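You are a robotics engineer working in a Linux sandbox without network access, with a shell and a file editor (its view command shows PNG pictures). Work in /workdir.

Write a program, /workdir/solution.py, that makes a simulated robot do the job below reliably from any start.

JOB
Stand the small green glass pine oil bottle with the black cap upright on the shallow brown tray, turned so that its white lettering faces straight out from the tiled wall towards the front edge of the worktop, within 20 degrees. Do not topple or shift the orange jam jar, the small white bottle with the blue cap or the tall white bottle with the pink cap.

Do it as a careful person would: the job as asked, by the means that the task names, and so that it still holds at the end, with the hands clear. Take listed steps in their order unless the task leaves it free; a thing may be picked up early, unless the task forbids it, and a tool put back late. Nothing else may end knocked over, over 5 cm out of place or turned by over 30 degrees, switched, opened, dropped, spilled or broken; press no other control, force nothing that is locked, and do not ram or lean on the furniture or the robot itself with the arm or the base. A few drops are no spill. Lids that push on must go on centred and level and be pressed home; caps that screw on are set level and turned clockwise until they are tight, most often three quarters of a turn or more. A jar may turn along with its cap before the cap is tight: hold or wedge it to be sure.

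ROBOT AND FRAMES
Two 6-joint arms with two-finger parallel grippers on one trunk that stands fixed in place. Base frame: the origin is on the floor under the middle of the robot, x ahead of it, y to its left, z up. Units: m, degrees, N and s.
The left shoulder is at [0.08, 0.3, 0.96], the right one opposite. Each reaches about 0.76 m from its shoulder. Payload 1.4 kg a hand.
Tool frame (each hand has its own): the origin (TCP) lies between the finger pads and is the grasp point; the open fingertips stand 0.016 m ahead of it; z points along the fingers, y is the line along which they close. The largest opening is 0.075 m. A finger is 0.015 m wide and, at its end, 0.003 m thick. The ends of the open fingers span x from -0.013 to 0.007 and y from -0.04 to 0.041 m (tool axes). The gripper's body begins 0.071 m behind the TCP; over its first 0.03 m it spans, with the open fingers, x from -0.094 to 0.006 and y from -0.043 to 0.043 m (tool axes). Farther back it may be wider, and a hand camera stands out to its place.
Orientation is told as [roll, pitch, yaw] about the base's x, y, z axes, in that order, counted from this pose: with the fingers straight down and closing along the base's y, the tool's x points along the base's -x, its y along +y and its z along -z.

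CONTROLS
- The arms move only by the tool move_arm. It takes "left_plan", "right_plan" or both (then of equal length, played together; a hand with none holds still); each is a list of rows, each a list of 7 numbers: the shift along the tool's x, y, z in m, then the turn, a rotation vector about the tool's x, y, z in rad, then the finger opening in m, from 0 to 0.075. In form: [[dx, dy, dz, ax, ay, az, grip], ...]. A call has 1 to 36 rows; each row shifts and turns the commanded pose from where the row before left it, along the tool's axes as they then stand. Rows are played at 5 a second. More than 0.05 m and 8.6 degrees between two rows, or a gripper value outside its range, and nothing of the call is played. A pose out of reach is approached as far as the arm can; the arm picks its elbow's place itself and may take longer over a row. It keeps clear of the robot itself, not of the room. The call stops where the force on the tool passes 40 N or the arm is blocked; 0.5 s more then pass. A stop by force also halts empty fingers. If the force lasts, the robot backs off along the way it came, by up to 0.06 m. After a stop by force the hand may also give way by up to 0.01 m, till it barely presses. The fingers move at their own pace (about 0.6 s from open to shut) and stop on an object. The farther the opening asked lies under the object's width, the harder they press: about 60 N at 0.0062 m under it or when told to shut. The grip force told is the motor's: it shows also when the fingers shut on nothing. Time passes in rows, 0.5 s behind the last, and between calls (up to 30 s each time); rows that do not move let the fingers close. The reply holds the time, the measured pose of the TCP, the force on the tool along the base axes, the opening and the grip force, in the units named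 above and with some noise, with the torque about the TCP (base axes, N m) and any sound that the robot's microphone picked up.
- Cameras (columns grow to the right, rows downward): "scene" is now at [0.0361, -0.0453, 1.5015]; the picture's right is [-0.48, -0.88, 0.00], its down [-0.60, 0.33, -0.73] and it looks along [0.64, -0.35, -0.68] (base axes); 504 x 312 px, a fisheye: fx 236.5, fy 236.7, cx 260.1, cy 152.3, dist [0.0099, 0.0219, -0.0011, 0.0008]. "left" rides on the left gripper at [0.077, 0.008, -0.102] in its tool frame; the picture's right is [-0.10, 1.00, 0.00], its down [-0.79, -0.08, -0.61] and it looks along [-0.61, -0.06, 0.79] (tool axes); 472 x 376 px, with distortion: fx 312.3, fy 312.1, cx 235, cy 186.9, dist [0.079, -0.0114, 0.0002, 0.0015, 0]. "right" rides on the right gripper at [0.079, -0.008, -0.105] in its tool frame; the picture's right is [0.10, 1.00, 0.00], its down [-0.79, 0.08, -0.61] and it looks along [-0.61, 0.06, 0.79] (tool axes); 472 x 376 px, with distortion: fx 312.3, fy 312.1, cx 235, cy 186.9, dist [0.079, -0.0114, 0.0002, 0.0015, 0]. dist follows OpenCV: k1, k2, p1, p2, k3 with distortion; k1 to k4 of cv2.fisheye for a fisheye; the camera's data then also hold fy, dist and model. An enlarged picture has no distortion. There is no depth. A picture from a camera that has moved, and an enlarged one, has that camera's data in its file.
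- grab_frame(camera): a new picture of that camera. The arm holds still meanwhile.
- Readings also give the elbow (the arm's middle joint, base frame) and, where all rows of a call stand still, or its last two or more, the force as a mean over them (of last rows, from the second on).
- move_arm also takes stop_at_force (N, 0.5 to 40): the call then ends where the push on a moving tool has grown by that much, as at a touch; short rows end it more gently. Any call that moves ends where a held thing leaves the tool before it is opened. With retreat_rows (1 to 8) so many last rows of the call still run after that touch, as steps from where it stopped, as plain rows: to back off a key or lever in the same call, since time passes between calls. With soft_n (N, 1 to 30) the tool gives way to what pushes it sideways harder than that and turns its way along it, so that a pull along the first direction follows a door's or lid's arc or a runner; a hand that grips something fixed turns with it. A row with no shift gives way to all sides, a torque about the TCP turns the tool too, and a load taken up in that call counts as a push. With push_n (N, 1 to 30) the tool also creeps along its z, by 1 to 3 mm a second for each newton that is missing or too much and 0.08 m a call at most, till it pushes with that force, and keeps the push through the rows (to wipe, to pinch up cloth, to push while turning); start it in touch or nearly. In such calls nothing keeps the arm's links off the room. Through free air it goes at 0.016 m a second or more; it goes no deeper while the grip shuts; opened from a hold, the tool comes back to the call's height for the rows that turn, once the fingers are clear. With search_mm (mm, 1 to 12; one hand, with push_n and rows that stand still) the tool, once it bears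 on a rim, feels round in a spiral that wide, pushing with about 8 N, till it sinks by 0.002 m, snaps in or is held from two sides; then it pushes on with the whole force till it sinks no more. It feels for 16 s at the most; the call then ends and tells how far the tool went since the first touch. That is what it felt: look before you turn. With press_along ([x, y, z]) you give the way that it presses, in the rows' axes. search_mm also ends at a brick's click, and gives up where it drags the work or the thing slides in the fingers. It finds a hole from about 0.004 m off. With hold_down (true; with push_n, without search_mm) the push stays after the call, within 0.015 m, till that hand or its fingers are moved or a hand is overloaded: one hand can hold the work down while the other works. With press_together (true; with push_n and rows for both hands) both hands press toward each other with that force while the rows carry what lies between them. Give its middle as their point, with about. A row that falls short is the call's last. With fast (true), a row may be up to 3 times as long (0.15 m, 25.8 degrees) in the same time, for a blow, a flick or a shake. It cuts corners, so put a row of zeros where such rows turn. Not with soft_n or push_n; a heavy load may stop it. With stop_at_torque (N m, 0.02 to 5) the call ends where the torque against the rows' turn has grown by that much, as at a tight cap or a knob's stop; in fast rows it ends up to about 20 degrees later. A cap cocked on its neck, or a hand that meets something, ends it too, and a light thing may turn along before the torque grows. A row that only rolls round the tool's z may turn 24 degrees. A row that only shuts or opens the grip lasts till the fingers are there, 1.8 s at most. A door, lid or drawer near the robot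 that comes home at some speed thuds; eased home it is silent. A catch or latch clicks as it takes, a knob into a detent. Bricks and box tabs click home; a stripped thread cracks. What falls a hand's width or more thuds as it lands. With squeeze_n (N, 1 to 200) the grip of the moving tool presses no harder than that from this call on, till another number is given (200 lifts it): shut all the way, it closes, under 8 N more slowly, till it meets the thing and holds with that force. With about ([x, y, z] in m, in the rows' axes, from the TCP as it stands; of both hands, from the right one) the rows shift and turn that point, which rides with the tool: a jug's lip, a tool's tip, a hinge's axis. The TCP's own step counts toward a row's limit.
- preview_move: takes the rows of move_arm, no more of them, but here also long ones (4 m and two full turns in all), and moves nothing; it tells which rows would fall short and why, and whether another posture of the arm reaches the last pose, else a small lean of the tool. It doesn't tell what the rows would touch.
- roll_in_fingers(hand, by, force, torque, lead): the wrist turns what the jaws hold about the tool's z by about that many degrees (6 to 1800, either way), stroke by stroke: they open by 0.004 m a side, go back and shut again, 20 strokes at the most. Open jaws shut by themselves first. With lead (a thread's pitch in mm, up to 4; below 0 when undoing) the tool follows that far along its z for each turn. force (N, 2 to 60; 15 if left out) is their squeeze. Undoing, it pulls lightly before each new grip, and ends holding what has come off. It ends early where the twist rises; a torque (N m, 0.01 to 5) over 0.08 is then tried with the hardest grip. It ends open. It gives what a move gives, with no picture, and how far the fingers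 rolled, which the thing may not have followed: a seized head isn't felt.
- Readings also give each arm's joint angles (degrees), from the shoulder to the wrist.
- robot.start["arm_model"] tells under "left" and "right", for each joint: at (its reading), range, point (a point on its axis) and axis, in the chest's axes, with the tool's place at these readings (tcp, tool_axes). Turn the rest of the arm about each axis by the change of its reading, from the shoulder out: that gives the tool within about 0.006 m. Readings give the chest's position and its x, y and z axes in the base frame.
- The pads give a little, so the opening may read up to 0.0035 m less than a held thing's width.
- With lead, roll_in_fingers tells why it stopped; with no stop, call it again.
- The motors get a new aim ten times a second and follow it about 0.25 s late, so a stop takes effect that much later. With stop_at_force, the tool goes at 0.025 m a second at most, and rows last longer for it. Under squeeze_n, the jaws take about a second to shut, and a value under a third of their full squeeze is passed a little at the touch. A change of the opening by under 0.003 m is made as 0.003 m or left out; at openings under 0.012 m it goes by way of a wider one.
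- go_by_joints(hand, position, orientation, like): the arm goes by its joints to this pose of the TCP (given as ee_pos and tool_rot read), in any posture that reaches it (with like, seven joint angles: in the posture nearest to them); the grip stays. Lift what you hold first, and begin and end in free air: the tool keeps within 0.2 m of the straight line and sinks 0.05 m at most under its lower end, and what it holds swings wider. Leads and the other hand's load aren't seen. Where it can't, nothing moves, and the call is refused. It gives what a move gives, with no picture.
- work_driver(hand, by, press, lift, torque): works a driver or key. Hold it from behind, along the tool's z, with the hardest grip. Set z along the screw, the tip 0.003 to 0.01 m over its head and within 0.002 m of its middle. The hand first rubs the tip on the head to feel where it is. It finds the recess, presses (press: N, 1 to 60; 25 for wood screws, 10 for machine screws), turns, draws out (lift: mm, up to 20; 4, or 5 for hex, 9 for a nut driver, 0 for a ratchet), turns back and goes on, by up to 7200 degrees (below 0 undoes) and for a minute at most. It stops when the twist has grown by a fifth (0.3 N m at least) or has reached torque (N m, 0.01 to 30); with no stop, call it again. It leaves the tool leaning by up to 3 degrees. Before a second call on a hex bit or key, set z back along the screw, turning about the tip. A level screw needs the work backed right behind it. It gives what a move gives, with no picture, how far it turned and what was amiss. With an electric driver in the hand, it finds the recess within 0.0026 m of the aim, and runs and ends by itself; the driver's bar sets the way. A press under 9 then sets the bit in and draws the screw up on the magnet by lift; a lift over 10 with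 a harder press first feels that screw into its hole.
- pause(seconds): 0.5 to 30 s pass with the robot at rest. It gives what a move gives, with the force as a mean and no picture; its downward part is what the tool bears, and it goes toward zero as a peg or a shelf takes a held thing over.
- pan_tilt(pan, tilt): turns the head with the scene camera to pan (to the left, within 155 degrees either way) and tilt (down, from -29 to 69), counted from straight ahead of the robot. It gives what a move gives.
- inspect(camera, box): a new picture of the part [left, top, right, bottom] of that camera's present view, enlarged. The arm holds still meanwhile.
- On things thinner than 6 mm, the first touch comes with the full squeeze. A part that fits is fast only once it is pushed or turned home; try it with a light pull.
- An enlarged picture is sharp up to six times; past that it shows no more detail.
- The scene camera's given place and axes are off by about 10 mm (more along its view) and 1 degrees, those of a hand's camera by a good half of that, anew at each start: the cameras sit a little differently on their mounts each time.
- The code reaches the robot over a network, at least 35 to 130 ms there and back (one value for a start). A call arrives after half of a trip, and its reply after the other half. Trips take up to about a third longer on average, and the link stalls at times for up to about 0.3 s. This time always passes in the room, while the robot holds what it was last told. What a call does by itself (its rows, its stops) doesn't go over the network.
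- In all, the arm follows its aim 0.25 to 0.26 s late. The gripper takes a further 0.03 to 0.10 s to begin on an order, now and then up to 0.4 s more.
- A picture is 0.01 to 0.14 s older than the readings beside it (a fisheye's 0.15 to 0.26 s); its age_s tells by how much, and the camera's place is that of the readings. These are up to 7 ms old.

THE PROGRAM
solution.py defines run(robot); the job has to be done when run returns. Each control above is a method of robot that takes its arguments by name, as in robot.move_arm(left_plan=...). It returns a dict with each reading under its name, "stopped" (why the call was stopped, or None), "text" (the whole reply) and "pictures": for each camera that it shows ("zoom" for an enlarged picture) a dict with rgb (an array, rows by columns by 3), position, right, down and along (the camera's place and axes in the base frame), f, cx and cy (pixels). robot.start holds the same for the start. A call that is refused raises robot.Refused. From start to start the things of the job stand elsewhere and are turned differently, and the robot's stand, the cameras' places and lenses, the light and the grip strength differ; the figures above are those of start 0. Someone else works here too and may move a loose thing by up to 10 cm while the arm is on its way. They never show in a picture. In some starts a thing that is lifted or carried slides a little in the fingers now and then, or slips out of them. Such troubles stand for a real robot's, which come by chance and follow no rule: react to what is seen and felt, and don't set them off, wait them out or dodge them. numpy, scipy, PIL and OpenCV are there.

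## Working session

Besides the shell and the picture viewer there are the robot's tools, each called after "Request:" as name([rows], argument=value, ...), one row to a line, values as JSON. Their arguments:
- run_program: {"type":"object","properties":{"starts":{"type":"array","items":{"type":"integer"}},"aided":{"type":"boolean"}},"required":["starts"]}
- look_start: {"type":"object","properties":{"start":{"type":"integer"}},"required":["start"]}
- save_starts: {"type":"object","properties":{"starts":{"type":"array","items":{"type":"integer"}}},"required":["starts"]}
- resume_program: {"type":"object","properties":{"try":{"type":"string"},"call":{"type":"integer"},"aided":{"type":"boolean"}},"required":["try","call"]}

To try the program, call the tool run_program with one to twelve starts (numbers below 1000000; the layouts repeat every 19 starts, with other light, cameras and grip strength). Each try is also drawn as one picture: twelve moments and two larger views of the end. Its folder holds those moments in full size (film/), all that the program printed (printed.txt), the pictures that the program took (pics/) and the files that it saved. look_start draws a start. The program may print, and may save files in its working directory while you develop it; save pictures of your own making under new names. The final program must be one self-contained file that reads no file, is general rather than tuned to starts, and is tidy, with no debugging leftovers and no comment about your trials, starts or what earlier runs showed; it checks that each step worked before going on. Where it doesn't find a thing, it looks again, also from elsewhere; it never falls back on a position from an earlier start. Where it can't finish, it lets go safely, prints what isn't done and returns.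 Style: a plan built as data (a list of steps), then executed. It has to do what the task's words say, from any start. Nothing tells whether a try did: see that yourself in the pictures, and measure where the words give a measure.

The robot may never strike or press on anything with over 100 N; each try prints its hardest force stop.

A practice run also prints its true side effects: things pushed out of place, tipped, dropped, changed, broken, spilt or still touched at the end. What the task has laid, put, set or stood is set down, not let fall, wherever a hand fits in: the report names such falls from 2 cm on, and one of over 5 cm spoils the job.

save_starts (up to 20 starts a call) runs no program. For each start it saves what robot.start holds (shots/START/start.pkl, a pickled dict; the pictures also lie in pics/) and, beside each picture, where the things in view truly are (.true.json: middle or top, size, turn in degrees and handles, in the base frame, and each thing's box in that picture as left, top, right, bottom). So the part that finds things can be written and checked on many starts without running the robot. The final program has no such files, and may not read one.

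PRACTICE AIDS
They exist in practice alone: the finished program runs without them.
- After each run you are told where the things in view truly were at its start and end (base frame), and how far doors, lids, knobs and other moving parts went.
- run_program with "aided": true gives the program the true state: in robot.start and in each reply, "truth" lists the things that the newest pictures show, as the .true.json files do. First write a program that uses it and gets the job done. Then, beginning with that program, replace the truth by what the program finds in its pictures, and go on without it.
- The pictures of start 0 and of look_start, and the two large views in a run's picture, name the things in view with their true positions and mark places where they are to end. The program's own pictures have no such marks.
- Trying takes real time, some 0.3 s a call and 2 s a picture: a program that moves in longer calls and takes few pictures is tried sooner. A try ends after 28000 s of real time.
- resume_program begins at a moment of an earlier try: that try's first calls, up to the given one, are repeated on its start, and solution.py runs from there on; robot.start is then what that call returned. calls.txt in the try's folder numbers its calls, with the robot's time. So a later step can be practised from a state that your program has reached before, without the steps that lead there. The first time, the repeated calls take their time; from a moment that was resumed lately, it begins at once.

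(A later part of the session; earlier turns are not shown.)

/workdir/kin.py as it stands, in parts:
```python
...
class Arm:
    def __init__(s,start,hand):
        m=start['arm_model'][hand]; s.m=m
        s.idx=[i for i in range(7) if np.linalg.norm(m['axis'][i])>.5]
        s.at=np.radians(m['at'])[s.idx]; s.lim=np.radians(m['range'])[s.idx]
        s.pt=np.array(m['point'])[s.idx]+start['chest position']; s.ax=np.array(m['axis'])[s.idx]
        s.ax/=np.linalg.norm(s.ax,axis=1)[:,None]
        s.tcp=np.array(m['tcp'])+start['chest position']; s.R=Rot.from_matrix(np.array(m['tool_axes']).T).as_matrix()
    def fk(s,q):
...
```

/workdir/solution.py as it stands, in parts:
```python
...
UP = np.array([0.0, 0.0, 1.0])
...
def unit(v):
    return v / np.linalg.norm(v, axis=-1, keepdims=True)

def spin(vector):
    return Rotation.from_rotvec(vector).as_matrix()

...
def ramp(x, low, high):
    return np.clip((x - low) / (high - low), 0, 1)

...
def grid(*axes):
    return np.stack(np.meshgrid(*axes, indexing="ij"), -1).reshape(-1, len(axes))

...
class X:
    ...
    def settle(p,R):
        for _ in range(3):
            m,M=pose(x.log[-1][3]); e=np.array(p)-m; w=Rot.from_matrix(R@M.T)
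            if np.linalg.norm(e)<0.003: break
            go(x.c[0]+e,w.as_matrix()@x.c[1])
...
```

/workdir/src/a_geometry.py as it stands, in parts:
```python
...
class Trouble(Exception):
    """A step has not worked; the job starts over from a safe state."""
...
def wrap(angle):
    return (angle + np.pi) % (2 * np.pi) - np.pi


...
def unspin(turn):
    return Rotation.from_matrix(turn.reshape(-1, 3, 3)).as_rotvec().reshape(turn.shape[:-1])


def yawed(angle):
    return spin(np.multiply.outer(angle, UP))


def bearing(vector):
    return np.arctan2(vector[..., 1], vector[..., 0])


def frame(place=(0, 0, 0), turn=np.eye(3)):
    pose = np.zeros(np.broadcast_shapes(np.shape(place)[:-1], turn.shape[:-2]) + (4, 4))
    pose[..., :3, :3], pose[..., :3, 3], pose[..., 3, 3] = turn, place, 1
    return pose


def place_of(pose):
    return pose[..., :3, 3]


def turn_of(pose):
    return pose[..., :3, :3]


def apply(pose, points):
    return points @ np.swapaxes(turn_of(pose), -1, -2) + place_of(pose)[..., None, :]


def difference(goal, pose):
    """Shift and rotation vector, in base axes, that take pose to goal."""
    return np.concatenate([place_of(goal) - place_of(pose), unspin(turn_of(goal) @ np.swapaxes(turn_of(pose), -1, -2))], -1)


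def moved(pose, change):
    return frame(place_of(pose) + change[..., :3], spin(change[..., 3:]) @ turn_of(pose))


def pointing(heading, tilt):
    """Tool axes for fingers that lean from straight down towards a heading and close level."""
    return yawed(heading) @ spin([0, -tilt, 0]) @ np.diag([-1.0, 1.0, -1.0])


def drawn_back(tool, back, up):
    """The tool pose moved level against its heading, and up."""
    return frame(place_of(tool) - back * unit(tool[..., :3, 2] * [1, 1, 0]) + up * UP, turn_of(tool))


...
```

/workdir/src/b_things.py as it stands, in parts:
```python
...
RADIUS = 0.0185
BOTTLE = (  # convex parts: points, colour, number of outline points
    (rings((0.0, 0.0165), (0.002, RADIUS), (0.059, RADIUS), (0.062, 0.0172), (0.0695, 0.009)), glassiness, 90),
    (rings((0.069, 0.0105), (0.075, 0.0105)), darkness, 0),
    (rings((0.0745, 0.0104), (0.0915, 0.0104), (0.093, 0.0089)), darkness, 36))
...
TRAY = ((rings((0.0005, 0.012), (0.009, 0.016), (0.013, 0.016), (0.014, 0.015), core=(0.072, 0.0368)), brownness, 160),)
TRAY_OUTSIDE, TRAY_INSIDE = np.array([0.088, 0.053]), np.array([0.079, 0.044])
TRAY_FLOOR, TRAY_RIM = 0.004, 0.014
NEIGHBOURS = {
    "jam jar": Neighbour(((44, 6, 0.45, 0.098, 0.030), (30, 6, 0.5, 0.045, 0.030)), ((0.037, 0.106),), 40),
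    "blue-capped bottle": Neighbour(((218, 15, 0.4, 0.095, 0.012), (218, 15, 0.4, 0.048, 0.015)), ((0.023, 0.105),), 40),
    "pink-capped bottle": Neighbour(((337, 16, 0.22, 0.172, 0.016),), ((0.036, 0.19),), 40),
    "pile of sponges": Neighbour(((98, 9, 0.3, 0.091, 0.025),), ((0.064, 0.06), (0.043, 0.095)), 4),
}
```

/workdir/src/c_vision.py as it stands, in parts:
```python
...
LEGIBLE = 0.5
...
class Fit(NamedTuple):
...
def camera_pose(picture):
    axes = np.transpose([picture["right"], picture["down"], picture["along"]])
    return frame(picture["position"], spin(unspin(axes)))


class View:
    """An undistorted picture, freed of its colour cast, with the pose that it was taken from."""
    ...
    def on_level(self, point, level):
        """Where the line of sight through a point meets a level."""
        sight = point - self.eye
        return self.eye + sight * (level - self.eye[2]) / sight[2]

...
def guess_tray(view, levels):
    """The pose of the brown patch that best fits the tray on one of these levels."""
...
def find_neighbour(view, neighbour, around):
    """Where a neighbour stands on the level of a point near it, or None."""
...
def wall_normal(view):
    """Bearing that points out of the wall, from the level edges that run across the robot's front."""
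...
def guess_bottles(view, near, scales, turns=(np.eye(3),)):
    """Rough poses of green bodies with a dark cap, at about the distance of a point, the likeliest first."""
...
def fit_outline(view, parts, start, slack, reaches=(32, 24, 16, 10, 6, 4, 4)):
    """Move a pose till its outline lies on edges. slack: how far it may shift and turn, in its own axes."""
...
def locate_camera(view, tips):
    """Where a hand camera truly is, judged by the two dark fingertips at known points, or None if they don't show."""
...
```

View /workdir/start0/pics/000_scene.png

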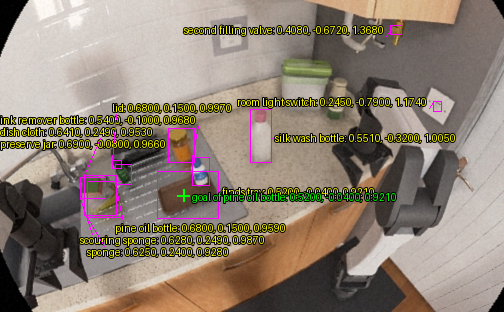

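```bash
cd /workdir && cat show.py; python show.py all,bottle2,far,at,up 008_start5 008_start14 008_start18; cat runs/008_start5/log.txt | cut -c1-220
```

```text
import sys,pickle,numpy as np,cv2
rows=[]
tags=sys.argv[1].split(',')
for d in sys.argv[2:]:
    P=pickle.load(open(f'runs/{d}/pics.pkl','rb')); t=[]
    for tag,r in P:
        if tag in tags:
            c,p=list(r['pictures'].items())[0]; im=p['rgb']
            if p['down'][2]>0: im=im[::-1,::-1]
            t.append(cv2.resize(im,(int(im.shape[1]*330/im.shape[0]),330),interpolation=cv2.INTER_AREA))
    rows.append(np.hstack(t))
w=max(r.shape[1] for r in rows)
cv2.imwrite('my/z.png',np.vstack([np.pad(r,((0,0),(0,w-r.shape[1]),(0,0))) for r in rows])[:,:,::-1])
go [0.38 0.25 1.12] err [-0.4  0.3 -3.9] [ 0.   1.2 -0.4] F [0.3, 1.1, -0.4] w 0.0749 0.0  ([0.68, 0.15, 0.959], -40.0, 0, [300.0, -100.0, -157.0]) 4.7
go [0.45 0.15 1.12] err [0.6 2.4 1.8] [ 0.1 -0.6  0.5] F [-4.9, 0.9, -5.4] w 0.0749 0.1  ([0.68, 0.15, 0.959], -40.0, 0, [229.0, -2.0, -163.0]) 7.9
go [0.45 0.15 1.14] err [ 1.1  0.1 -2.5] [ 0.6  0.9 -0.4] F [3.6, -0.1, 3.0] w 0.0749 0.1  ([0.68, 0.15, 0.959], -40.0, 0, [229.0, -0.0, -178.0]) 11.7
go [0.481 0.133 0.999] err [-0.7  0.4  5.1] [ 0.1 -0.3 -0.3] F [-1.6, 0.3, 1.2] w 0.0749 0.0  ([0.68, 0.15, 0.959], -40.0, 0, [200.0, 17.0, -45.0]) 14.9
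go [0.578 0.144 0.992] err [-2.3 -0.6  3.9] [-0.3 -0.7  0.3] F [-6.1, 2.5, -1.2] w 0.0749 0.0  ([0.68, 0.15, 0.959], -40.0, 0, [104.0, 6.0, -37.0]) 17.6
go [0.64  0.15  0.971] err [-0.2 -0.8  6.5] [-0.3 -0.8  0.4] F [-6.7, 1.1, -0.9] w 0.0749 0.1  ([0.68, 0.15, 0.959], -40.0, 0, [40.0, 1.0, -19.0]) 19.8
go [0.693 0.154 0.961] err [-0.5 -1.4  6.9] [-0.3 -0.9  0.3] F [-8.0, 2.7, -1.4] w 0.0749 0.0  ([0.68, 0.15, 0.959], -40.0, 0, [-12.0, -2.0, -9.0]) 23.2
go [0.693 0.155 0.955] err [ 0.4 -2.3  9.5] [-0.5 -1.2  0.2] F [-1.5, 0.6, 0.8] w 0.0749 0.0  ([0.68, 0.15, 0.959], -40.0, 0, [-14.0, -3.0, -5.0]) 24.8
go [0.693 0.155 0.955] err [ 0.1 -1.5  5.8] [-0.3 -0.4  0. ] F [-4.4, 2.4, -0.6] w 0.0343 6.7  ([0.679, 0.155, 0.959], -37.0, 1, [-14.0, 1.0, -1.0]) 29.1
go [0.693 0.155 0.955] err [ 0.3 -1.4  6. ] [-0.3 -0.5  0. ] F [-2.9, 0.2, 0.6] w 0.0335 51.0  ([0.679, 0.155, 0.959], -37.0, 1, [-15.0, 1.0, -2.0]) 30.7
go [0.688 0.153 0.991] err [ -2.6   0.8 -11.6] [ 0.3  1.6 -0.4] F [-3.3, 1.3, -3.3] w 0.0335 50.7  ([0.67, 0.157, 0.977], -37.0, 2, [-15.0, 3.0, -3.0]) 33.3
go [0.6   0.11  0.996] err [ -0.8   3.6 -17.1] [1.  2.6 0.8] F [5.6, -1.9, -1.3] w 0.0335 50.6  ([0.588, 0.124, 0.977], -62.0, 3, [-11.0, 10.0, -1.0]) 36.1
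go [0.601 0.106 1.005] err [ -1.7   4.4 -18.4] [1.1 2.9 0.7] F [3.6, -0.8, -1.5] w 0.0335 50.7  ([0.588, 0.122, 0.984], -63.0, 0, [-11.0, 11.0, -2.0]) 37.7
go [0.555 0.08  0.996] err [  0.7   2.7 -13.1] [0.6 1.8 0.8] F [5.3, -1.8, -0.6] w 0.0335 50.4  ([0.548, 0.097, 0.982], -80.0, 2, [-8.0, 14.0, -0.0]) 40.3
go [0.554 0.077 1.001] err [ -0.8   4.5 -15.6] [1.  2.5 1. ] F [4.0, -1.6, 0.2] w 0.0335 50.3  ([0.545, 0.097, 0.984], -81.0, 1, [-8.0, 15.0, -1.0]) 41.8
go [0.556 0.076 1.003] err [ -1.6   3.4 -16.1] [1.1 2.7 0.9] F [4.9, -0.6, -0.9] w 0.0335 50.2  ([0.546, 0.094, 0.985], -81.0, 1, [-8.0, 15.0, -2.0]) 43.4
go [0.54  0.045 0.996] err [-2.2  3.6 -6.4] [0.6 0.9 0.6] F [-3.6, 2.1, -1.3] w 0.0335 50.0  ([0.531, 0.066, 0.989], -85.0, 1, [-7.0, 17.0, -0.0]) 45.5
go [0.542 0.041 0.994] err [-1.2  3.3 -3.9] [0.6 0.9 0.8] F [0.9, -0.3, 0.3] w 0.0335 50.3  ([0.534, 0.062, 0.989], -86.0, 1, [-7.0, 17.0, -1.0]) 47.0
go [ 0.52  -0.005  0.996] err [-3.5  3.6 -6.6] [ 0.5  0.9 -0.2] F [-3.3, 3.5, -2.7] w 0.0335 50.7  ([0.511, 0.016, 0.987], -87.0, 1, [-5.0, 17.0, -2.0]) 49.2
go [ 0.524 -0.009  0.994] err [-4.2  4.4 -7.4] [ 1.1  1.6 -0.2] F [-4.1, 3.5, -1.5] w 0.0335 50.6  ([0.513, 0.014, 0.985], -86.0, 1, [-6.0, 18.0, -2.0]) 50.8
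go [0.45 0.1  1.12] err [  0.7   0.1 -14.5] [ 1.2  1.6 -0.6] F [2.0, 0.0, -2.1] w 0.0335 50.5  ([0.438, 0.105, 1.103], -43.0, 8, [-13.0, 5.0, -2.0]) 54.6
```

View /workdir/my/z.png

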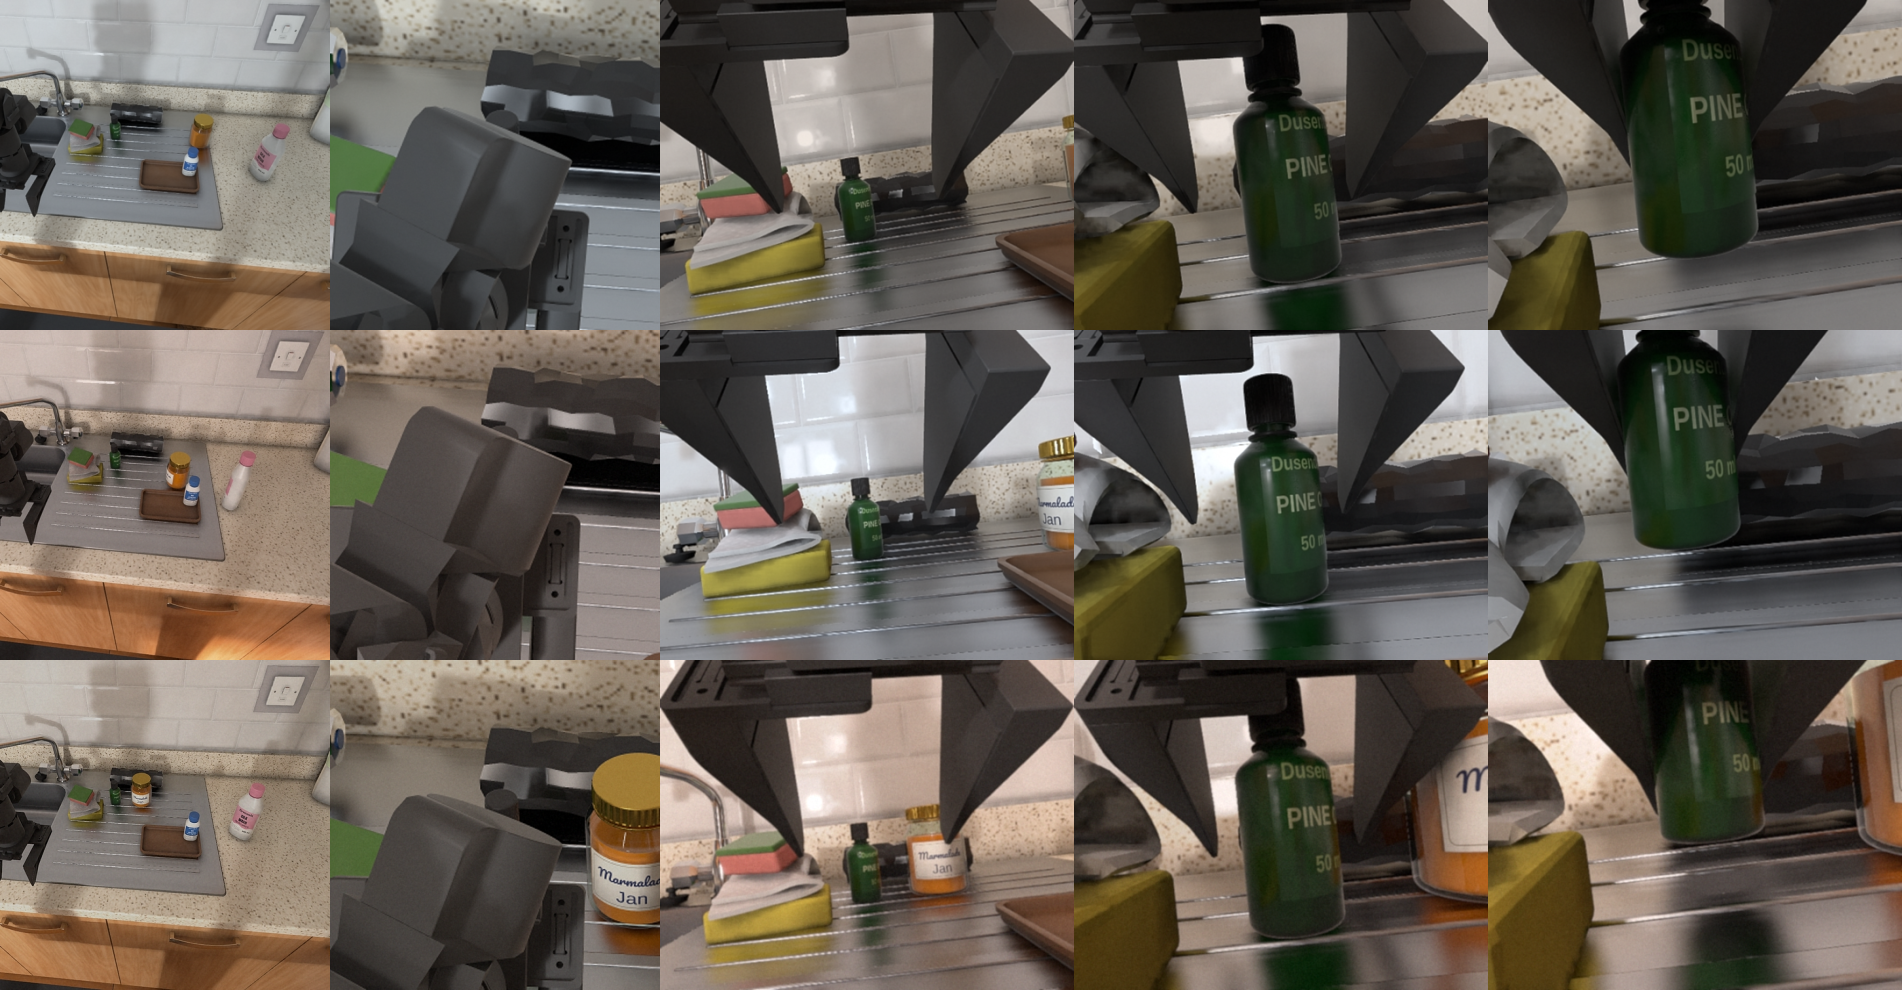

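```bash
cd /workdir && cat > src/d_robot.py <<'EOF'
# ---------------------------------------------------------------- cameras and arms

WIDE_OPEN = 0.075
FINGERTIPS = np.array([[0.007, -0.039, 0.014], [0.007, 0.039, 0.014]])
FRICTION = np.array([0.18, 0.55, 0.4, 0.4, 0.3, 0.25]) * DEGREE        # by how much each joint trails its aim
MID_POSTURE = np.array([0, 50, 60, 0, 90, 0]) * DEGREE
LEVER = np.array([1, 1, 1, 0.2, 0.2, 0.2])                             # weighs turns against shifts
UNKNOWN_ERRORS = np.diag(np.repeat([2 * DEGREE, 0.01, DEGREE], [6, 3, 3]) ** 2)
SIGHTING_NOISE = np.diag(np.repeat([0.002, 0.01], 3) ** 2)


class Camera:
    """Takes enlarged pictures. pose is where it is read to be; correction takes that to where it is."""

    def __init__(self, robot, name):
        picture = robot.start["pictures"][name]
        self.robot, self.name, self.fisheye = robot, name, picture.get("model") == "fisheye"
        self.f, self.centre = picture["f"], np.array([picture["cx"], picture["cy"]])
        self.size = np.array(picture["rgb"].shape[1::-1])
        self.pose, self.correction = camera_pose(picture), np.eye(4)

    def enlarge(self, middle, half):
        half = np.minimum(half, self.size / 2)
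        middle = np.clip(middle, half, self.size - half)
        box = np.rint([middle - half, middle + half]).astype(int).ravel().tolist()
        picture = self.robot.inspect(camera=self.name, box=box)["pictures"]["zoom"]
        return View(picture, self.correction @ camera_pose(picture))

    def look(self):
        return self.enlarge(self.centre, 0.55 * self.f if self.fisheye else self.size / 2)

    def look_at(self, point, radius):
        x, y, z, _ = inv(self.correction @ self.pose) @ [*point, 1]
        angle = min(np.arctan2(np.hypot(x, y), z), 1.5)
        offset = (angle if self.fisheye else np.tan(angle)) * unit(np.array([x, y]))
        return self.enlarge(self.centre + self.f * offset, self.f * radius / norm([x, y, z]))


def between(start, goal, shares):
    return moved(start, np.multiply.outer(shares, difference(goal, start)))


def rows_needed(start, goal, pace):
    change = difference(goal, start)
    return int(max(norm(change[:3]) / pace, norm(change[3:]) / 0.08)) + 1


def felt_at(jacobian, lever):
    """The same motions as they show at the end of a lever."""
    return np.vstack([jacobian[:3] + np.cross(jacobian[3:].T, lever).T, jacobian[3:]])


class Arm:
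    """An arm with soft joints. Poses in and out are true ones, as the head camera sees them."""

    def __init__(self, robot, hand):
        start, model = robot.start, robot.start["arm_model"][hand]
        real = norm(model["axis"], axis=1) > 0.5
        chest = frame(start["chest position"], np.transpose(start["chest axes"]))
        self.robot, self.hand, self.camera = robot, hand, Camera(robot, hand)
        self.pivots = apply(chest, np.array(model["point"])[real])
        self.axes = unit(np.array(model["axis"])[real]) @ turn_of(chest).T
        self.home = np.array(model["at"])[real] * DEGREE
        self.home_tool = chest @ frame(model["tcp"], spin(unspin(np.transpose(model["tool_axes"]))))
        self.limits = (np.array(model["range"])[real] + [6, -6]) * DEGREE
        self.limits[2, 0] = 22 * DEGREE   # a straighter elbow stalls
        self.head = frame(start["pictures"]["scene"]["position"])
        self.errors, self.doubt = np.zeros(12), UNKNOWN_ERRORS   # of the six joints and of the head camera's pose
        self.joints, self.sag, self.grip = self.home, np.zeros(6), WIDE_OPEN
        self.aim = self.read_pose(start)
        self.told_mount = self.mount = inv(self.aim) @ self.camera.pose
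        self.note(start)

    def read_pose(self, reply):
        turn = Rotation.from_euler("xyz", reply[f"{self.hand}_tool_rot"], degrees=True).as_matrix()
        return frame(reply[f"{self.hand}_ee_pos"], turn @ pointing(0, 0))

    def note(self, reply):
        self.read, self.width = self.read_pose(reply), reply[f"{self.hand}_width"]
        self.joints = self.joints_for(self.read, self.joints, (-np.pi, np.pi))
        self.correct()

    def correct(self):
        self.drift = moved(self.head, self.errors[6:]) @ inv(self.head)
        self.tool = self.true_pose(self.joints)
        self.camera.pose = self.read @ self.told_mount
        self.camera.correction = self.tool @ self.mount @ inv(self.camera.pose)

    def chain(self, joints):
        """The tool's pose at these joint angles, and its Jacobian."""
        link, pivots, axes = np.eye(4), [], []
        for pivot, axis, angle in zip(self.pivots, self.axes, np.moveaxis(joints - self.home, -1, 0)):
            turn = spin(np.multiply.outer(angle, axis))
            link = link @ frame(pivot - turn @ pivot, turn)
            pivots.append(place_of(link) + turn_of(link) @ pivot)
            axes.append(turn_of(link) @ axis)
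        tool = link @ self.home_tool
        return tool, np.moveaxis(np.concatenate([np.cross(axes, place_of(tool) - pivots), axes], -1), 0, -1)

    def true_pose(self, joints):
        return self.drift @ self.chain(joints + self.errors[:6])[0]

    def joints_for(self, goal, joints, limits):
        """The joint angles within the limits that come nearest to a pose."""
        for _ in range(30):
            tool, jacobian = self.chain(joints)
            pull = np.swapaxes(jacobian, -1, -2) * LEVER ** 2
            step = (inv(pull @ jacobian + 2e-4 * np.eye(6)) @ pull @ difference(goal, tool)[..., None])[..., 0]
            before, joints = joints, np.clip(joints + step / np.maximum(3 * abs(step).max(-1, keepdims=True), 1), *limits)
            if abs(joints - before).max() < 1e-4:
                break
        return joints

    def readings_for(self, goal, near):
        offsets = self.errors[:6]
        return self.joints_for(inv(self.drift) @ goal, near + offsets, self.limits.T + offsets) - offsets

    def strain(self, goal):
        """A cost for poses near the limits of the arm's reach, and beyond."""
        joints = self.readings_for(goal, MID_POSTURE)
        margin = np.minimum(joints - self.limits[:, 0], self.limits[:, 1] - joints).min(-1)
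        shortfall = norm(LEVER * difference(goal, self.true_pose(joints)), axis=-1)
        return 20 * ramp(margin, 20 * DEGREE, 0) ** 2 + 10000 * shortfall

    def learn(self, known, fit):
        """Correct the readings by a thing that the head has placed and the hand has seen.

        Gives the seen pose, corrected; or None, and learns nothing, if the thing can't be where it was.
        """
        tool, jacobian = self.chain(self.joints + self.errors[:6])
        effect = np.hstack([felt_at(jacobian, place_of(known) - place_of(tool)),
                            felt_at(np.eye(6), place_of(known) - place_of(self.head))])
        spread = effect @ self.doubt @ effect.T + inv(fit.certainty / 4 + 1e-3 * np.eye(6)) + SIGHTING_NOISE
        surprise = difference(known, fit.pose)
        if surprise[:3] @ inv(spread[:3, :3] + 0.004 ** 2 * np.eye(3)) @ surprise[:3] > 16:
            return None
        gain, before = self.doubt @ effect.T @ inv(spread), self.tool
        self.errors, self.doubt = self.errors + gain @ surprise, self.doubt - gain @ effect @ self.doubt
        self.correct()
        return self.tool @ inv(before) @ fit.pose

    def play(self, aims, **options):
        """Send the arm's aim through these poses and wait for it to settle."""
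        count = rows_needed(self.aim, aims[0], 0.03)
        aims = np.concatenate([between(self.aim, aims[0], np.arange(count) / count), aims, [aims[-1]] * 2])
        steps = inv(aims[:-1]) @ aims[1:]
        rows = np.c_[place_of(steps), unspin(turn_of(steps)), np.full(len(steps), self.grip)].tolist()
        for first in range(0, len(rows), 36):
            reply = self.robot.move_arm(**{f"{self.hand}_plan": rows[first:first + 36]}, **options)
            self.aim = aims[min(first + 36, len(rows))]
            self.note(reply)
            if reply["stopped"]:
                self.aim = self.read
                raise Trouble(f"the {self.hand} arm was stopped: {reply['stopped']}")

    def set_grip(self, width, **options):
        self.grip = width
        self.play([self.aim], **options)

    def move(self, goal, pace=0.035):
        """Go straight to a pose, aiming ahead by the joints' sag and friction."""
        time = np.linspace(0, 1, int(1.5 * rows_needed(self.tool, goal, pace)) + 2)
        shares = time ** 2 * (3 - 2 * time)
        joints = self.readings_for(between(self.tool, goal, shares), self.joints)
        ways = np.clip(np.gradient(joints, shares, axis=0) / (0.3 * DEGREE), -1, 1)
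        self.play(self.chain(joints + self.sag + FRICTION * ways)[0])
        self.sag = np.clip(self.sag + joints[-1] - self.joints, -4 * DEGREE, 4 * DEGREE)

    def miss(self, goal):
        return norm(LEVER * difference(goal, self.tool))

    def reach(self, goal, within, pace=0.02):
        """Move to a pose and make up for what the arm falls short."""
        for _ in range(4):
            self.move(goal, pace)
            if self.miss(goal) < within:
                return
        if self.miss(goal) > within + 0.008:
            raise Trouble(f"the {self.hand} hand stays {self.miss(goal):.3f} m from where it is sent")


EOF
cat > src/e_planner.py <<'EOF'
# ---------------------------------------------------------------- choosing a grasp and a way

GRIPPER = np.array([  # balls that hold it: x, y, z and radius in the tool's frame
    (-0.003, -0.034, 0.008, 0.006), (-0.003, 0.034, 0.008, 0.006),
    (-0.012, -0.036, -0.022, 0.012), (-0.012, 0.036, -0.022, 0.012),
    (-0.030, -0.036, -0.055, 0.020), (-0.030, 0.036, -0.055, 0.020),
    (-0.025, 0, -0.095, 0.045), (-0.070, 0, -0.095, 0.045), (-0.040, 0, -0.170, 0.050),
    (0.074, -0.012, -0.108, 0.022), (0.074, 0.012, -0.108, 0.022)])
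BODY = np.array([(0, 0, 0.0185, RADIUS), (0, 0, 0.05, RADIUS), (0, 0, 0.082, 0.011)])
GRASPS = (  # height on the bottle, tilt of the fingers and roll of the wrist in degrees, cost
    (0.036, 45, 0, 1), (0.036, 50, 0, 0), (0.037, 55, 0, 0), (0.046, 60, 0, 6))
GRASP_DEPTH = 0.004
LIFT = 0.034
HOPELESS = 150


def crowding(gap, room):
    return np.maximum(1 - gap.min(-1) / room, 0) ** 3


class Scene(NamedTuple):
    tray: np.ndarray
    facing: float            # bearing that points out of the wall
    neighbours: dict         # name: place
    bottle: Fit = None

    @property
    def level(self):
        return self.tray[2, 3]

    def beyond(self, points, half_sides):
        """How far points lie outside a rectangle round the tray's middle."""
        return (abs(((points - place_of(self.tray)) @ turn_of(self.tray))[..., :2]) - half_sides).max(-1)

    def ground(self, point):
        return self.level + TRAY_FLOOR * (self.beyond(point, TRAY_INSIDE) < 0)

    def over_rim(self, foot):
        return self.beyond(foot, TRAY_INSIDE) > -RADIUS - 0.008 and self.beyond(foot, TRAY_OUTSIDE) < RADIUS + 0.012

    def settled(self, view, pose):
        """A bottle pose, slid along the line of sight till it rests on the worktop or the tray."""
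        lowest = min(apply(pose, BOTTLE[0][0])[:, 2]) - pose[2, 3]
        ground = self.ground(view.on_level(place_of(pose), self.level - lowest))
        return frame(view.on_level(place_of(pose), ground - lowest), turn_of(pose))

    def risk(self, pose, balls, lowest=0.01):
        """A cost for bringing these balls near a neighbour, or less than lowest over the worktop or the tray's rim."""
        points, radii = apply(pose, balls[:, :3]), balls[:, 3]
        heights, cost = points[..., 2] - self.level, 0
        if lowest:
            rim = np.hypot(np.maximum(abs(self.beyond(points, TRAY_OUTSIDE - 0.004)) - 0.004, 0), np.maximum(heights - TRAY_RIM, 0))
            cost = 30 * crowding(np.minimum(heights, rim) - radii, lowest)
        for name, place in self.neighbours.items():
            aside = norm(points[..., :2] - place, axis=-1)
            gaps = np.min([np.maximum(aside - radius, heights - height) for radius, height in NEIGHBOURS[name].bulk], 0)
            cost = cost + NEIGHBOURS[name].care * crowding(gaps - radii, 0.035)
        return cost

    def faults(self):
        """What is still amiss with the bottle."""
        pose = self.bottle.pose
        checks = (("upright", pose[2, 2] > np.cos(10 * DEGREE)),
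                  ("on the tray", self.beyond(place_of(pose), TRAY_INSIDE) < 0.004 - RADIUS),
                  ("facing out from the wall",
                   self.bottle.lettering > LEGIBLE and abs(wrap(bearing(pose[:3, 0]) - self.facing)) < 14 * DEGREE))
        return [f"the bottle is not {what}" for what, good in checks if not good]


class Choice(NamedTuple):
    cost: float
    arm: Arm
    side: np.ndarray         # a turn about the bottle's axis, after which the hand comes along x
    grasp: np.ndarray        # the tool's pose on the bottle so turned
    goal: np.ndarray         # the pose in which the bottle is to stand

    def tool(self, bottle, back=0.0, up=0.0):
        return bottle @ self.side @ frame((-back, 0, up)) @ self.grasp


def choices(scene, arm):
    """For each way to hold the bottle, the best side to take it from and the best place to stand it."""
    angles = np.arange(0, 360, 5) * DEGREE
    spots = apply(scene.tray, grid(np.linspace(-0.05, 0.05, 11), (0,), (TRAY_FLOOR,)))
    goals = frame(spots[:, None], yawed(scene.facing + angles))
    askew = abs(wrap(angles[:, None] - angles)) / DEGREE
    askew_cost = np.where(askew < 11, askew ** 2 / 10, 30 + askew / 4)   # more than a little takes another round
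    for height, tilt, roll, cost in GRASPS:
        grasp = frame((GRASP_DEPTH, 0, height), pointing(0, tilt * DEGREE) @ yawed(roll * DEGREE))

        def effort(bottles, way):
            risks = [scene.risk(bottles @ frame((-back, 0, up)) @ grasp, GRIPPER) for back, up in way]
            return arm.strain(bottles @ grasp) + np.max(risks, 0)

        take = effort(scene.bottle.pose @ frame(turn=yawed(angles)), ((0, 0), (0.035, 0.005), (0.08, 0.02), (0.15, 0.04)))
        if take.min() < HOPELESS:
            stand = effort(goals, ((0, 0), (0.06, 0.04))) + scene.risk(goals, BODY, 0)
            stand += 30 * crowding(-scene.beyond(spots, TRAY_INSIDE - RADIUS)[:, None, None], 0.025)
            stand += 20 * norm(spots - place_of(scene.tray), axis=1)[:, None]
            total = cost + stand[:, :, None] + askew_cost + take
            spot, turned, side = np.unravel_index(total.argmin(), total.shape)
            unturn = frame(turn=yawed(-angles[side]))
            yield Choice(total.min(), arm, inv(unturn), grasp, goals[spot, turned] @ unturn)


def carrying_way(scene, arm, held, goal):
    """Bottle poses along the safest low arc from where it is held to a goal, none of them over the tray's rim."""
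    shares = np.linspace(0, 1, 25)
    straight = between(arm.tool, goal @ inv(held), shares)
    bends = grid(np.linspace(-0.08, 0.08, 9), np.linspace(-0.08, 0.08, 9), (0,))
    tools = frame(place_of(straight) + 4 * (shares * (1 - shares))[:, None] * bends[:, None], turn_of(straight))
    probes = tools[:, 2:-2:2]
    lengths = norm(np.diff(place_of(tools), axis=1), axis=2).sum(1)
    cost = (arm.strain(probes) + scene.risk(probes, GRIPPER) + scene.risk(probes @ held, BODY)).mean(1) + 20 * lengths
    if cost.min() > HOPELESS / 3:
        raise Trouble("there is no clear way to the tray")
    stops = [arm.tool @ held]
    for pose in tools[cost.argmin(), :-3] @ held:
        if norm(LEVER * difference(pose, stops[-1])) > 0.05 and not scene.over_rim(place_of(pose)):
            stops.append(pose)
    return stops[1:] + [goal]


EOF
cat > src/f_job.py <<'EOF'
# ---------------------------------------------------------------- the job

HEAD_POSES = ((0, 42), (30, 42), (-30, 42), (0, 58), (0, 28))
TRAVEL_HEIGHT = 0.23
OPENING = 0.066
SQUEEZE = 25
ROUNDS = 6


def raised(pose, by):
    return frame(by * UP) @ pose


def upright(pose):
    """The pose turned the shortest way, about its origin, till its z is vertical."""
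    return frame(place_of(pose), aligned(turn_of(pose), UP))


def aligned(turn, axis):
    """These axes turned the shortest way till their z lies along an axis."""
    normal = np.cross(turn[:, 2], axis)
    return spin(normal * np.arctan2(norm(normal), turn[:, 2] @ axis) / (norm(normal) + 1e-12)) @ turn


class Job:
    """The steps of the job. Each checks its outcome and raises Trouble if it has not worked."""

    def __init__(self, robot):
        self.robot, self.head = robot, Camera(robot, "scene")
        self.arms = [Arm(robot, hand) for hand in ("left", "right")]
        self.arm = None       # the arm that is out of its parking place
        self.scene = self.choice = None
        self.bottle = None    # the bottle's pose as the hand camera last saw it
        self.held = None      # its pose in the tool's frame while it is held

    # -- seeing

    def turn_head(self, pan, tilt):
        self.robot.pan_tilt(pan=pan, tilt=tilt)
        view = self.head.look()
        self.head.pose = frame(view.eye, view.axes)
        return view

    def find_tray(self, camera, view, levels):
        guess = guess_tray(view, levels)
        fit = fit_outline(camera.look_at(place_of(guess), 0.15), TRAY, guess, (0.05, 0.05, 0.05, 0.01, 0.01, 0.2))
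        return upright(fit.pose) if fit.quality > 0.45 else None

    def find_bottle(self, camera, view, scene):
        for _, guess in zip(range(4), guess_bottles(view, place_of(scene.tray), np.geomspace(0.7, 1.6, 7))):
            middle = view.on_level(apply(guess, 0.03 * UP)[0], scene.level + 0.03)
            close = camera.look_at(middle + 0.01 * UP, 0.1)
            starts = [pose for _, pose in zip(range(1), guess_bottles(close, middle, (0.92, 1, 1.08)))]
            fit = fit_bottle(close, starts, 0.05, 0.02)
            if fit:
                return fit._replace(pose=scene.settled(close, upright(fit.pose)))
        return None

    def find_neighbours(self, views, scene):
        for view in views:
            for name in NEIGHBOURS.keys() - scene.neighbours.keys():
                place = find_neighbour(view, NEIGHBOURS[name], place_of(scene.tray))
                if place is not None:
                    scene.neighbours[name] = place

    def survey(self):
        scene = None
        for pan, tilt in HEAD_POSES:
            view = self.turn_head(pan, tilt)
            if scene is None:
                tray = self.find_tray(self.head, view, np.arange(0.7, 1.15, 0.04))
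                if tray is None:
                    continue
                scene = Scene(tray, wall_normal(view), {})
            scene = scene._replace(bottle=scene.bottle or self.find_bottle(self.head, view, scene))
            if scene.bottle:
                middle = (place_of(scene.tray) + place_of(scene.bottle.pose)) / 2
                self.find_neighbours((self.head.look_at(middle + 0.04 * UP, 0.28), view), scene)
                if len(scene.neighbours) == len(NEIGHBOURS):
                    break
        if scene is None or scene.bottle is None:
            raise Trouble(f"the {'tray' if scene is None else 'bottle'} is not to be seen")
        self.scene, self.bottle = scene, scene.bottle.pose

    # -- moving the empty hand

    def aloft(self, tool):
        return raised(tool, max(self.scene.level + TRAVEL_HEIGHT - tool[2, 3], 0))

    def travel(self, goal):
        for pose in (self.aloft(self.arm.tool), self.aloft(goal), goal):
            if self.arm.miss(pose) > 0.015:
                self.arm.move(pose)

    def park(self):
        self.travel(self.arm.true_pose(self.arm.home))
        self.arm = None

    # -- the steps

    def choose(self):
        options = [choice for arm in ([self.arm] if self.arm else self.arms) for choice in choices(self.scene, arm)]
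        self.choice = min(options, key=lambda choice: choice.cost, default=None)
        if self.choice is None or self.choice.cost > HOPELESS:
            raise Trouble("no hand can get at the bottle and the tray safely")
        self.arm = self.choice.arm

    def check_camera(self):
        """Find where the hand camera sits by the fingertips, seen against the light wall."""
        arm = self.arm
        if arm.mount is not arm.told_mount:
            return
        arm.set_grip(WIDE_OPEN)
        place = (place_of(self.scene.tray) + place_of(arm.home_tool)) / 2
        for turn, tilt in ((0, 60), (-20, 68), (20, 68)):
            axes = pointing(self.scene.facing + (180 + turn) * DEGREE, tilt * DEGREE)
            self.travel(self.aloft(frame(place, axes)))
            eye = locate_camera(arm.camera.look(), apply(arm.tool, FINGERTIPS))
            if eye is not None:
                arm.mount = frame(apply(inv(arm.tool), eye)[0], turn_of(arm.mount))
                arm.correct()
                return
        print("The fingertips don't show clearly; the hand camera's place is taken as told.")

    def sight_tray(self):
        """See the tray from the hand, turned much as it will be when it stands the bottle there."""
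        arm, tray = self.arm, self.scene.tray
        wanted = bearing((self.choice.goal @ self.choice.side)[:3, 0])
        turns = np.arange(-180, 180, 15) * DEGREE
        lookouts = drawn_back(frame(place_of(tray), pointing(wanted + turns, 28 * DEGREE)), 0.18, TRAVEL_HEIGHT)
        for lookout in lookouts[np.argsort(arm.strain(lookouts) + 5 * abs(turns))[:3]]:
            self.travel(lookout)
            view = arm.camera.look_at(place_of(tray), 0.19)
            starts = moved(tray, grid((-0.035, 0, 0.035), (-0.035, 0, 0.035), (0,), (0,), (0,), (0,)))
            fits = [fit_outline(view, TRAY, start, (0.04, 0.04, 0.04, 0.07, 0.07, 0.1)) for start in starts]
            fit = max(fits, key=lambda fit: fit.quality)
            if fit.quality > 0.42:
                if arm.learn(tray, fit) is None:
                    raise Trouble("the tray has moved")
                return
        raise Trouble("the hand camera doesn't find the tray")

    def sight_bottle(self):
        arm, known = self.arm, self.scene.bottle.pose
        middle = apply(self.bottle, 0.045 * UP)[0]
        view = arm.camera.look_at(middle, 0.1)
        guesses = guess_bottles(view, middle, (0.85, 0.92, 1, 1.08, 1.17), (turn_of(known),))
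        fit = fit_bottle(view, [self.bottle, *(guess for _, guess in zip(range(1), guesses))], 0.02, 0.07)
        seen = fit and arm.learn(frame(place_of(known), aligned(turn_of(fit.pose), known[:3, 2])), fit)
        if seen is None:
            raise Trouble("the bottle is no longer where it was")
        self.bottle = frame(place_of(seen) + 0.036 * (seen[:3, 2] - known[:3, 2]), turn_of(known))
        return fit._replace(pose=seen)

    def hover(self, back, up):
        self.arm.grip = OPENING
        self.travel(self.choice.tool(self.bottle, back, up))
        self.sight_bottle()

    def close_in(self, back, up):
        self.arm.reach(self.choice.tool(self.bottle, back, up), 0.008)
        self.sight_bottle()

    def straddle(self):
        for _ in range(3):
            self.arm.reach(self.choice.tool(self.bottle), 0.004, 0.01)
            self.sight_bottle()
            if norm(place_of(self.choice.tool(self.bottle)) - place_of(self.arm.tool)) < 0.004:
                return
        if self.arm.miss(self.choice.tool(self.bottle)) > 0.01:
            raise Trouble("the fingers don't get round the bottle")

    def grip(self):
        arm = self.arm
        arm.set_grip(0.0, squeeze_n=8)
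        self.held = inv(arm.tool) @ self.bottle
        self.check_width()
        arm.set_grip(0.0, squeeze_n=SQUEEZE)
        self.check_hold()

    def check_width(self):
        if not 0.030 < self.arm.width < 0.041:
            raise Trouble(f"the fingers stand at {self.arm.width:.3f} m, not on the bottle's body")

    def check_hold(self):
        """See how the bottle now sits in the fingers."""
        arm = self.arm
        self.check_width()
        expected = arm.tool @ self.held
        starts = expected @ frame(np.outer((0, -0.012, 0.012), UP))
        fit = fit_bottle(arm.camera.look(), starts, 0.008, 0.04)
        if fit:
            turn = turn_of(fit.pose) if fit.lettering else aligned(turn_of(expected), fit.pose[:3, 2])
            self.held = inv(arm.tool) @ frame(place_of(fit.pose), turn)

    def bring(self, bottle, within):
        self.arm.reach(bottle @ inv(self.held), within)
        self.check_hold()

    def lift(self):
        self.bring(raised(self.bottle, LIFT), 0.006)

    def carry(self):
        for pose in carrying_way(self.scene, self.arm, self.held, raised(self.choice.goal, LIFT - TRAY_FLOOR)):
            self.bring(pose, 0.01)

    def foot_height(self):
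        bottle = self.arm.tool @ self.held
        return min(apply(bottle, BOTTLE[0][0])[:, 2]) - self.scene.ground(place_of(bottle))

    def lower(self):
        self.bring(raised(self.choice.goal, 0.014), 0.004)

    def touch_down(self):
        """Sink in short steps till the hand comes no lower."""
        arm, stalls = self.arm, 0
        for _ in range(20):
            before = arm.tool[2, 3]
            arm.move(raised(arm.tool, -0.004), 0.004)
            stalls = stalls + 1 if before - arm.tool[2, 3] < 0.0015 else 0
            if stalls >= (2 if self.foot_height() < 0.008 else 4):
                return
        raise Trouble("the bottle finds no footing")

    def let_go(self):
        self.held = None
        self.arm.set_grip(OPENING)
        if self.arm.width < OPENING - 0.01:
            raise Trouble("the fingers don't open")

    def withdraw(self):
        self.arm.move(drawn_back(self.arm.tool, 0.06, 0.035), 0.015)
        self.park()

    def recover(self):
        """Set down what is held, let go and park, as far as each of these works."""
        if self.arm:
            holding = self.held is not None and self.arm.width > 0.012
            for action in [self.touch_down] * holding + [self.let_go, self.withdraw]:
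                try:
                    action()
                except (Trouble, self.robot.Refused) as trouble:
                    print(f"While getting clear: {trouble}.")


class Step(NamedTuple):
    name: str
    action: callable
    arguments: tuple = ()


PLAN = [
    Step("choose a hand", Job.choose),
    Step("check the hand camera", Job.check_camera),
    Step("sight the tray", Job.sight_tray),
    Step("choose the grasp", Job.choose),
    Step("hover before the bottle", Job.hover, (0.15, 0.04)),
    Step("close in", Job.close_in, (0.085, 0.02)),
    Step("line up", Job.close_in, (0.045, 0.005)),
    Step("bring the fingers round the bottle", Job.straddle),
    Step("grip", Job.grip),
    Step("lift", Job.lift),
    Step("carry the bottle over the tray and turn it", Job.carry),
    Step("lower", Job.lower),
    Step("set the bottle down", Job.touch_down),
    Step("let go", Job.let_go),
    Step("withdraw", Job.withdraw),
]


def run(robot):
    job = Job(robot)
    for rounds_left in reversed(range(ROUNDS + 1)):
        doing = "look round"
        try:
            job.survey()
            undone = job.scene.faults()
            if not undone:
                print("Done: the bottle stands on the tray with its lettering facing out from the wall.")
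                return
            for doing, action, arguments in PLAN if rounds_left else ():
                action(job, *arguments)
        except (Trouble, robot.Refused) as trouble:
            undone = [f"could not {doing}: {trouble}"]
            print(f"Could not {doing}: {trouble}.")
            job.recover()
    print(f"Not done: {'; '.join(undone)}.")
EOF
cat > dev_footer.py <<'EOF'


# ================= dev logging (not part of the final program)
import pickle as _pk, time as _tm, traceback as _tb
_log = open("log.txt", "w"); _rec = []; _S = dict(truth={}, clock=0, step="", n=0)
def _p(*a): print(*a, file=_log, flush=True)
def _mm(v): return (np.asarray(v) * 1000).round().astype(int).tolist()
def _dg(v): return np.degrees(v).round(1).tolist()
class _Robot:
    def __init__(s, r): s.r = r; s.start = r.start; s.Refused = r.Refused
    def __getattr__(s, n):
        def f(**k):
            rep = getattr(s.r, n)(**k); _S["n"] += 1
            _S["clock"] = rep.get("clock", _S["clock"])
            for t in rep.get("truth", []): _S["truth"][t["name"]] = t
            if n == "inspect": _S["pic"] = rep["pictures"]["zoom"]
            if rep.get("stopped") or "out of reach" in rep["text"]: _p("   !!", rep.get("stopped"), rep["text"][-200:].replace("\n", " "))
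            if n == "move_arm":
                _S["snd"] = [l for l in rep["text"].split("\n") if "sound" in l.lower() or "heard" in l.lower()]
                if _S["snd"]: _p("   sound", _S["snd"])
            return rep
        return f
def _bt():
    t = _S["truth"].get("pine oil bottle")
    return "" if not t else f"B {_mm(t['centre'])} yaw {t['yaw']} tilt {t['tilt']}"
_move = Arm.move
def _m(s, goal, *a, **k):
    try: _move(s, goal, *a, **k)
    finally:
        d = difference(s.tool, goal)
        _p(f"   #{_S['n']} t{_S['clock']} mv", _mm(place_of(s.tool)), "err", _mm(d[:3]), _dg(d[3:]), "sag", _dg(s.sag), "w", s.width, _bt())
Arm.move = _m
_learn = Arm.learn
def _l(s, known, fit):
    d = difference(known, fit.pose); r = _learn(s, known, fit)
    _p("   learn", _mm(d[:3]), _dg(d[3:]), "left", None if r is None else (_mm(difference(known, r)[:3]), _dg(difference(known, r)[3:])), "dq", _dg(s.errors[:6]), _mm(s.errors[6:9]), "q", round(fit.quality, 2))
    return r
Arm.learn = _l
_enl = Camera.enlarge
def _e(s, m, h):
    v = _enl(s, m, h); pic = dict(_S["pic"]); pic["rgb"] = cv2.imencode(".png", pic["rgb"])[1]
    v.rec = dict(step=_S["step"], cam=s.name, pic=pic, pose=frame(v.eye, v.axes), truth=dict(_S["truth"]), n=_S["n"], fits=[], tool=_S["job"].arm.tool if _S["job"].arm else None); _rec.append(v.rec)
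    return v
Camera.enlarge = _e
_fb = fit_bottle
def fit_bottle(view, starts, *a, **k):
    starts = list(starts); t = _tm.time(); f = _fb(view, starts, *a, **k)
    view.rec["fits"].append((starts, a, f and tuple(f)))
    _p(f"   pic{len(_rec) - 1} fit", f and (_mm(place_of(f.pose)), "lean", _dg(f.pose[:2, 2]), "dir", _dg(bearing(f.pose[:3, 0])), round(float(f.quality), 2), round(float(f.lettering), 2)), round(_tm.time() - t, 1), _bt())
    return f
def _wrap(fn, name):
    def g(job, *a):
        _S["step"] = name; _S["job"] = job; t = _tm.time(); _p("==", name, a, f"#{_S['n']}")
        try: return fn(job, *a)
        except Trouble as e: _p("   TROUBLE", e); raise
        finally:
            if name == "survey" and job.scene:
                sc = job.scene; _p("   tray", _mm(place_of(sc.tray)), _dg(bearing(sc.tray[:3, 0])), "facing", _dg(sc.facing), {k[:4]: _mm(v) for k, v in sc.neighbours.items()}, "bottle", _mm(place_of(sc.bottle.pose)), sc.faults())
            if "choose" in name and job.choice:
                c = job.choice; _p("   choice", round(float(c.cost), 1), c.arm.hand, "tilt", _dg(np.arccos(-c.grasp[2, 2])), "head", _dg(bearing(c.tool(job.bottle)[:3, 2])), _dg(bearing(c.tool(c.goal)[:3, 2])), "goal", _mm(place_of(c.goal)), _dg(bearing(c.goal[:3, 0])), "elbow", _dg(c.arm.readings_for(c.tool(job.bottle), MID_POSTURE)[2]), round(_tm.time() - t, 1))
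            if "camera" in name: _p("   mount", _mm(place_of(job.arm.mount) - place_of(job.arm.told_mount)))
    return g
_ch = Job.check_hold
def _c(job):
    try: _ch(job)
    finally:
        if job.held is not None:
            d = inv(job.held @ job.choice.side); _p("   held tcp", _mm(place_of(d)), "turn", _dg(unspin(turn_of(d) @ turn_of(job.choice.grasp).T)), "foot", _mm(job.foot_height()), "w", job.arm.width)
Job.check_hold = _c
PLAN = [s._replace(action=_wrap(s.action, s.name)) for s in PLAN]
Job.survey = _wrap(Job.survey, "survey"); Job.recover = _wrap(Job.recover, "recover")
_run = run
def run(robot):
    t = _tm.time()
    try: _run(_Robot(robot))
    except Exception: _p(_tb.format_exc()); raise
    finally: _p("END", _S["clock"], _S["n"], round(_tm.time() - t), _bt()); _pk.dump(_rec, open("rec.pkl", "wb"))
EOF
python - <<'EOF'
import re
s=open('src/b_things.py').read()
s=s.replace("((218, 15, 0.4, 0.095, 0.012), (218, 15, 0.4, 0.048, 0.015))","((218, 15, 0.4, 0.086, 0.012), (218, 15, 0.4, 0.036, 0.015))").replace("(98, 9, 0.3, 0.091, 0.025)","(98, 9, 0.3, 0.079, 0.025)")
open('src/b_things.py','w').write(s)
EOF
cat > mk.sh <<'EOF'
#!/bin/sh
cd /workdir; cat src/*.py > lib.py; if [ "$1" = clean ]; then cp lib.py solution.py; else cat lib.py dev_footer.py $2 > solution.py; fi; python -c "import ast;ast.parse(open('solution.py').read())"; wc -l lib.py
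EOF
chmod +x mk.sh; ./mk.sh; tail -c 50 src/c_vision.py | od -c | tail -3
cat > t10.py <<'EOF'
from lib import *
import pickle,time
class R: start=pickle.load(open('shots/0/start.pkl','rb'))
arms=[Arm(R,h) for h in ('left','right')]
for jar in [(0.69,-0.08),(0.692,0.06),(0.625,0.03)]:
  sc=Scene(frame((.52,-.04,.914),yawed(np.pi/2)),np.pi,{"jam jar":np.array(jar),"blue-capped bottle":np.array((.54,-.1)),"pink-capped bottle":np.array((.55,-.32)),"pile of sponges":np.array((.628,.249))},Fit(frame((.68,.15,.914),yawed(-130*DEGREE)),1,None,1))
  for a in arms:
    t=time.time()
    for c in choices(sc,a):
        print(a.hand,round(c.cost,1),np.degrees([np.arccos(-c.grasp[2,2]),bearing(c.tool(sc.bottle.pose)[:3,2]),bearing(c.tool(c.goal)[:3,2])]).round(),place_of(c.goal).round(3),np.degrees(a.readings_for(c.tool(sc.bottle.pose),MID_POSTURE)).round())
    print(round(time.time()-t,2))
  a=arms[0]; c=min(choices(sc,a),key=lambda c:c.cost); a.tool=raised(c.tool(sc.bottle.pose),LIFT); t=time.time()
  print([ (*place_of(p).round(3).tolist(),round(np.degrees(bearing(p[:3,0])))) for p in carrying_way(sc,a,inv(c.side@c.grasp),raised(c.goal,.03))],time.time()-t)
EOF
python t10.py
```

```text
1004 lib.py
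0000040   0   .   0   2   2       e   l   s   e       N   o   n   e  \n
0000060  \n  \n
0000062
left 7.9 [ 50.   0. -50.] [ 0.52  -0.02   0.918] [ 16.  56.  40.  35. 102.  10.]
left 4.9 [ 55.  15. -35.] [ 0.52  -0.01   0.918] [ 19.  56.  43.  31. 117.  21.]
left 10.8 [ 60.   5. -45.] [ 0.52  -0.02   0.918] [ 18.  47.  61.  14. 110.  12.]
0.27
0.05
[(0.642, 0.113, 0.948, -136), (0.61, 0.08, 0.948, -143), (0.537, 0.008, 0.948, -163), (0.52, -0.01, 0.948, -180)] 0.07467317581176758
left 16.5 [ 50. -10. -60.] [ 0.52  -0.02   0.918] [14. 55. 43. 32. 93.  3.]
left 15.8 [ 55. -10. -60.] [ 0.52  -0.03   0.918] [14. 49. 57. 19. 94.  2.]
left 22.0 [ 60. -10. -60.] [ 0.52  -0.03   0.918] [14. 45. 66. 10. 94.  2.]
0.26
0.05
[(0.634, 0.136, 0.948, -136), (0.583, 0.114, 0.948, -145), (0.547, 0.088, 0.948, -153), (0.513, 0.011, 0.948, -172), (0.52, -0.03, 0.948, 180)] 0.07528948783874512
left 8.4 [ 50.   0. -50.] [ 0.52  -0.02   0.918] [ 16.  56.  40.  35. 102.  10.]
left 8.1 [ 55.   0. -50.] [ 0.52  -0.02   0.918] [ 16.  50.  54.  22. 103.  10.]
left 10.9 [ 60.   0. -50.] [ 0.52  -0.02   0.918] [ 17.  46.  63.  12. 104.   9.]
0.26
0.05
[(0.631, 0.144, 0.948, -138), (0.591, 0.129, 0.948, -147), (0.553, 0.098, 0.948, -157), (0.52, -0.02, 0.948, 180)] 0.07446765899658203
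```

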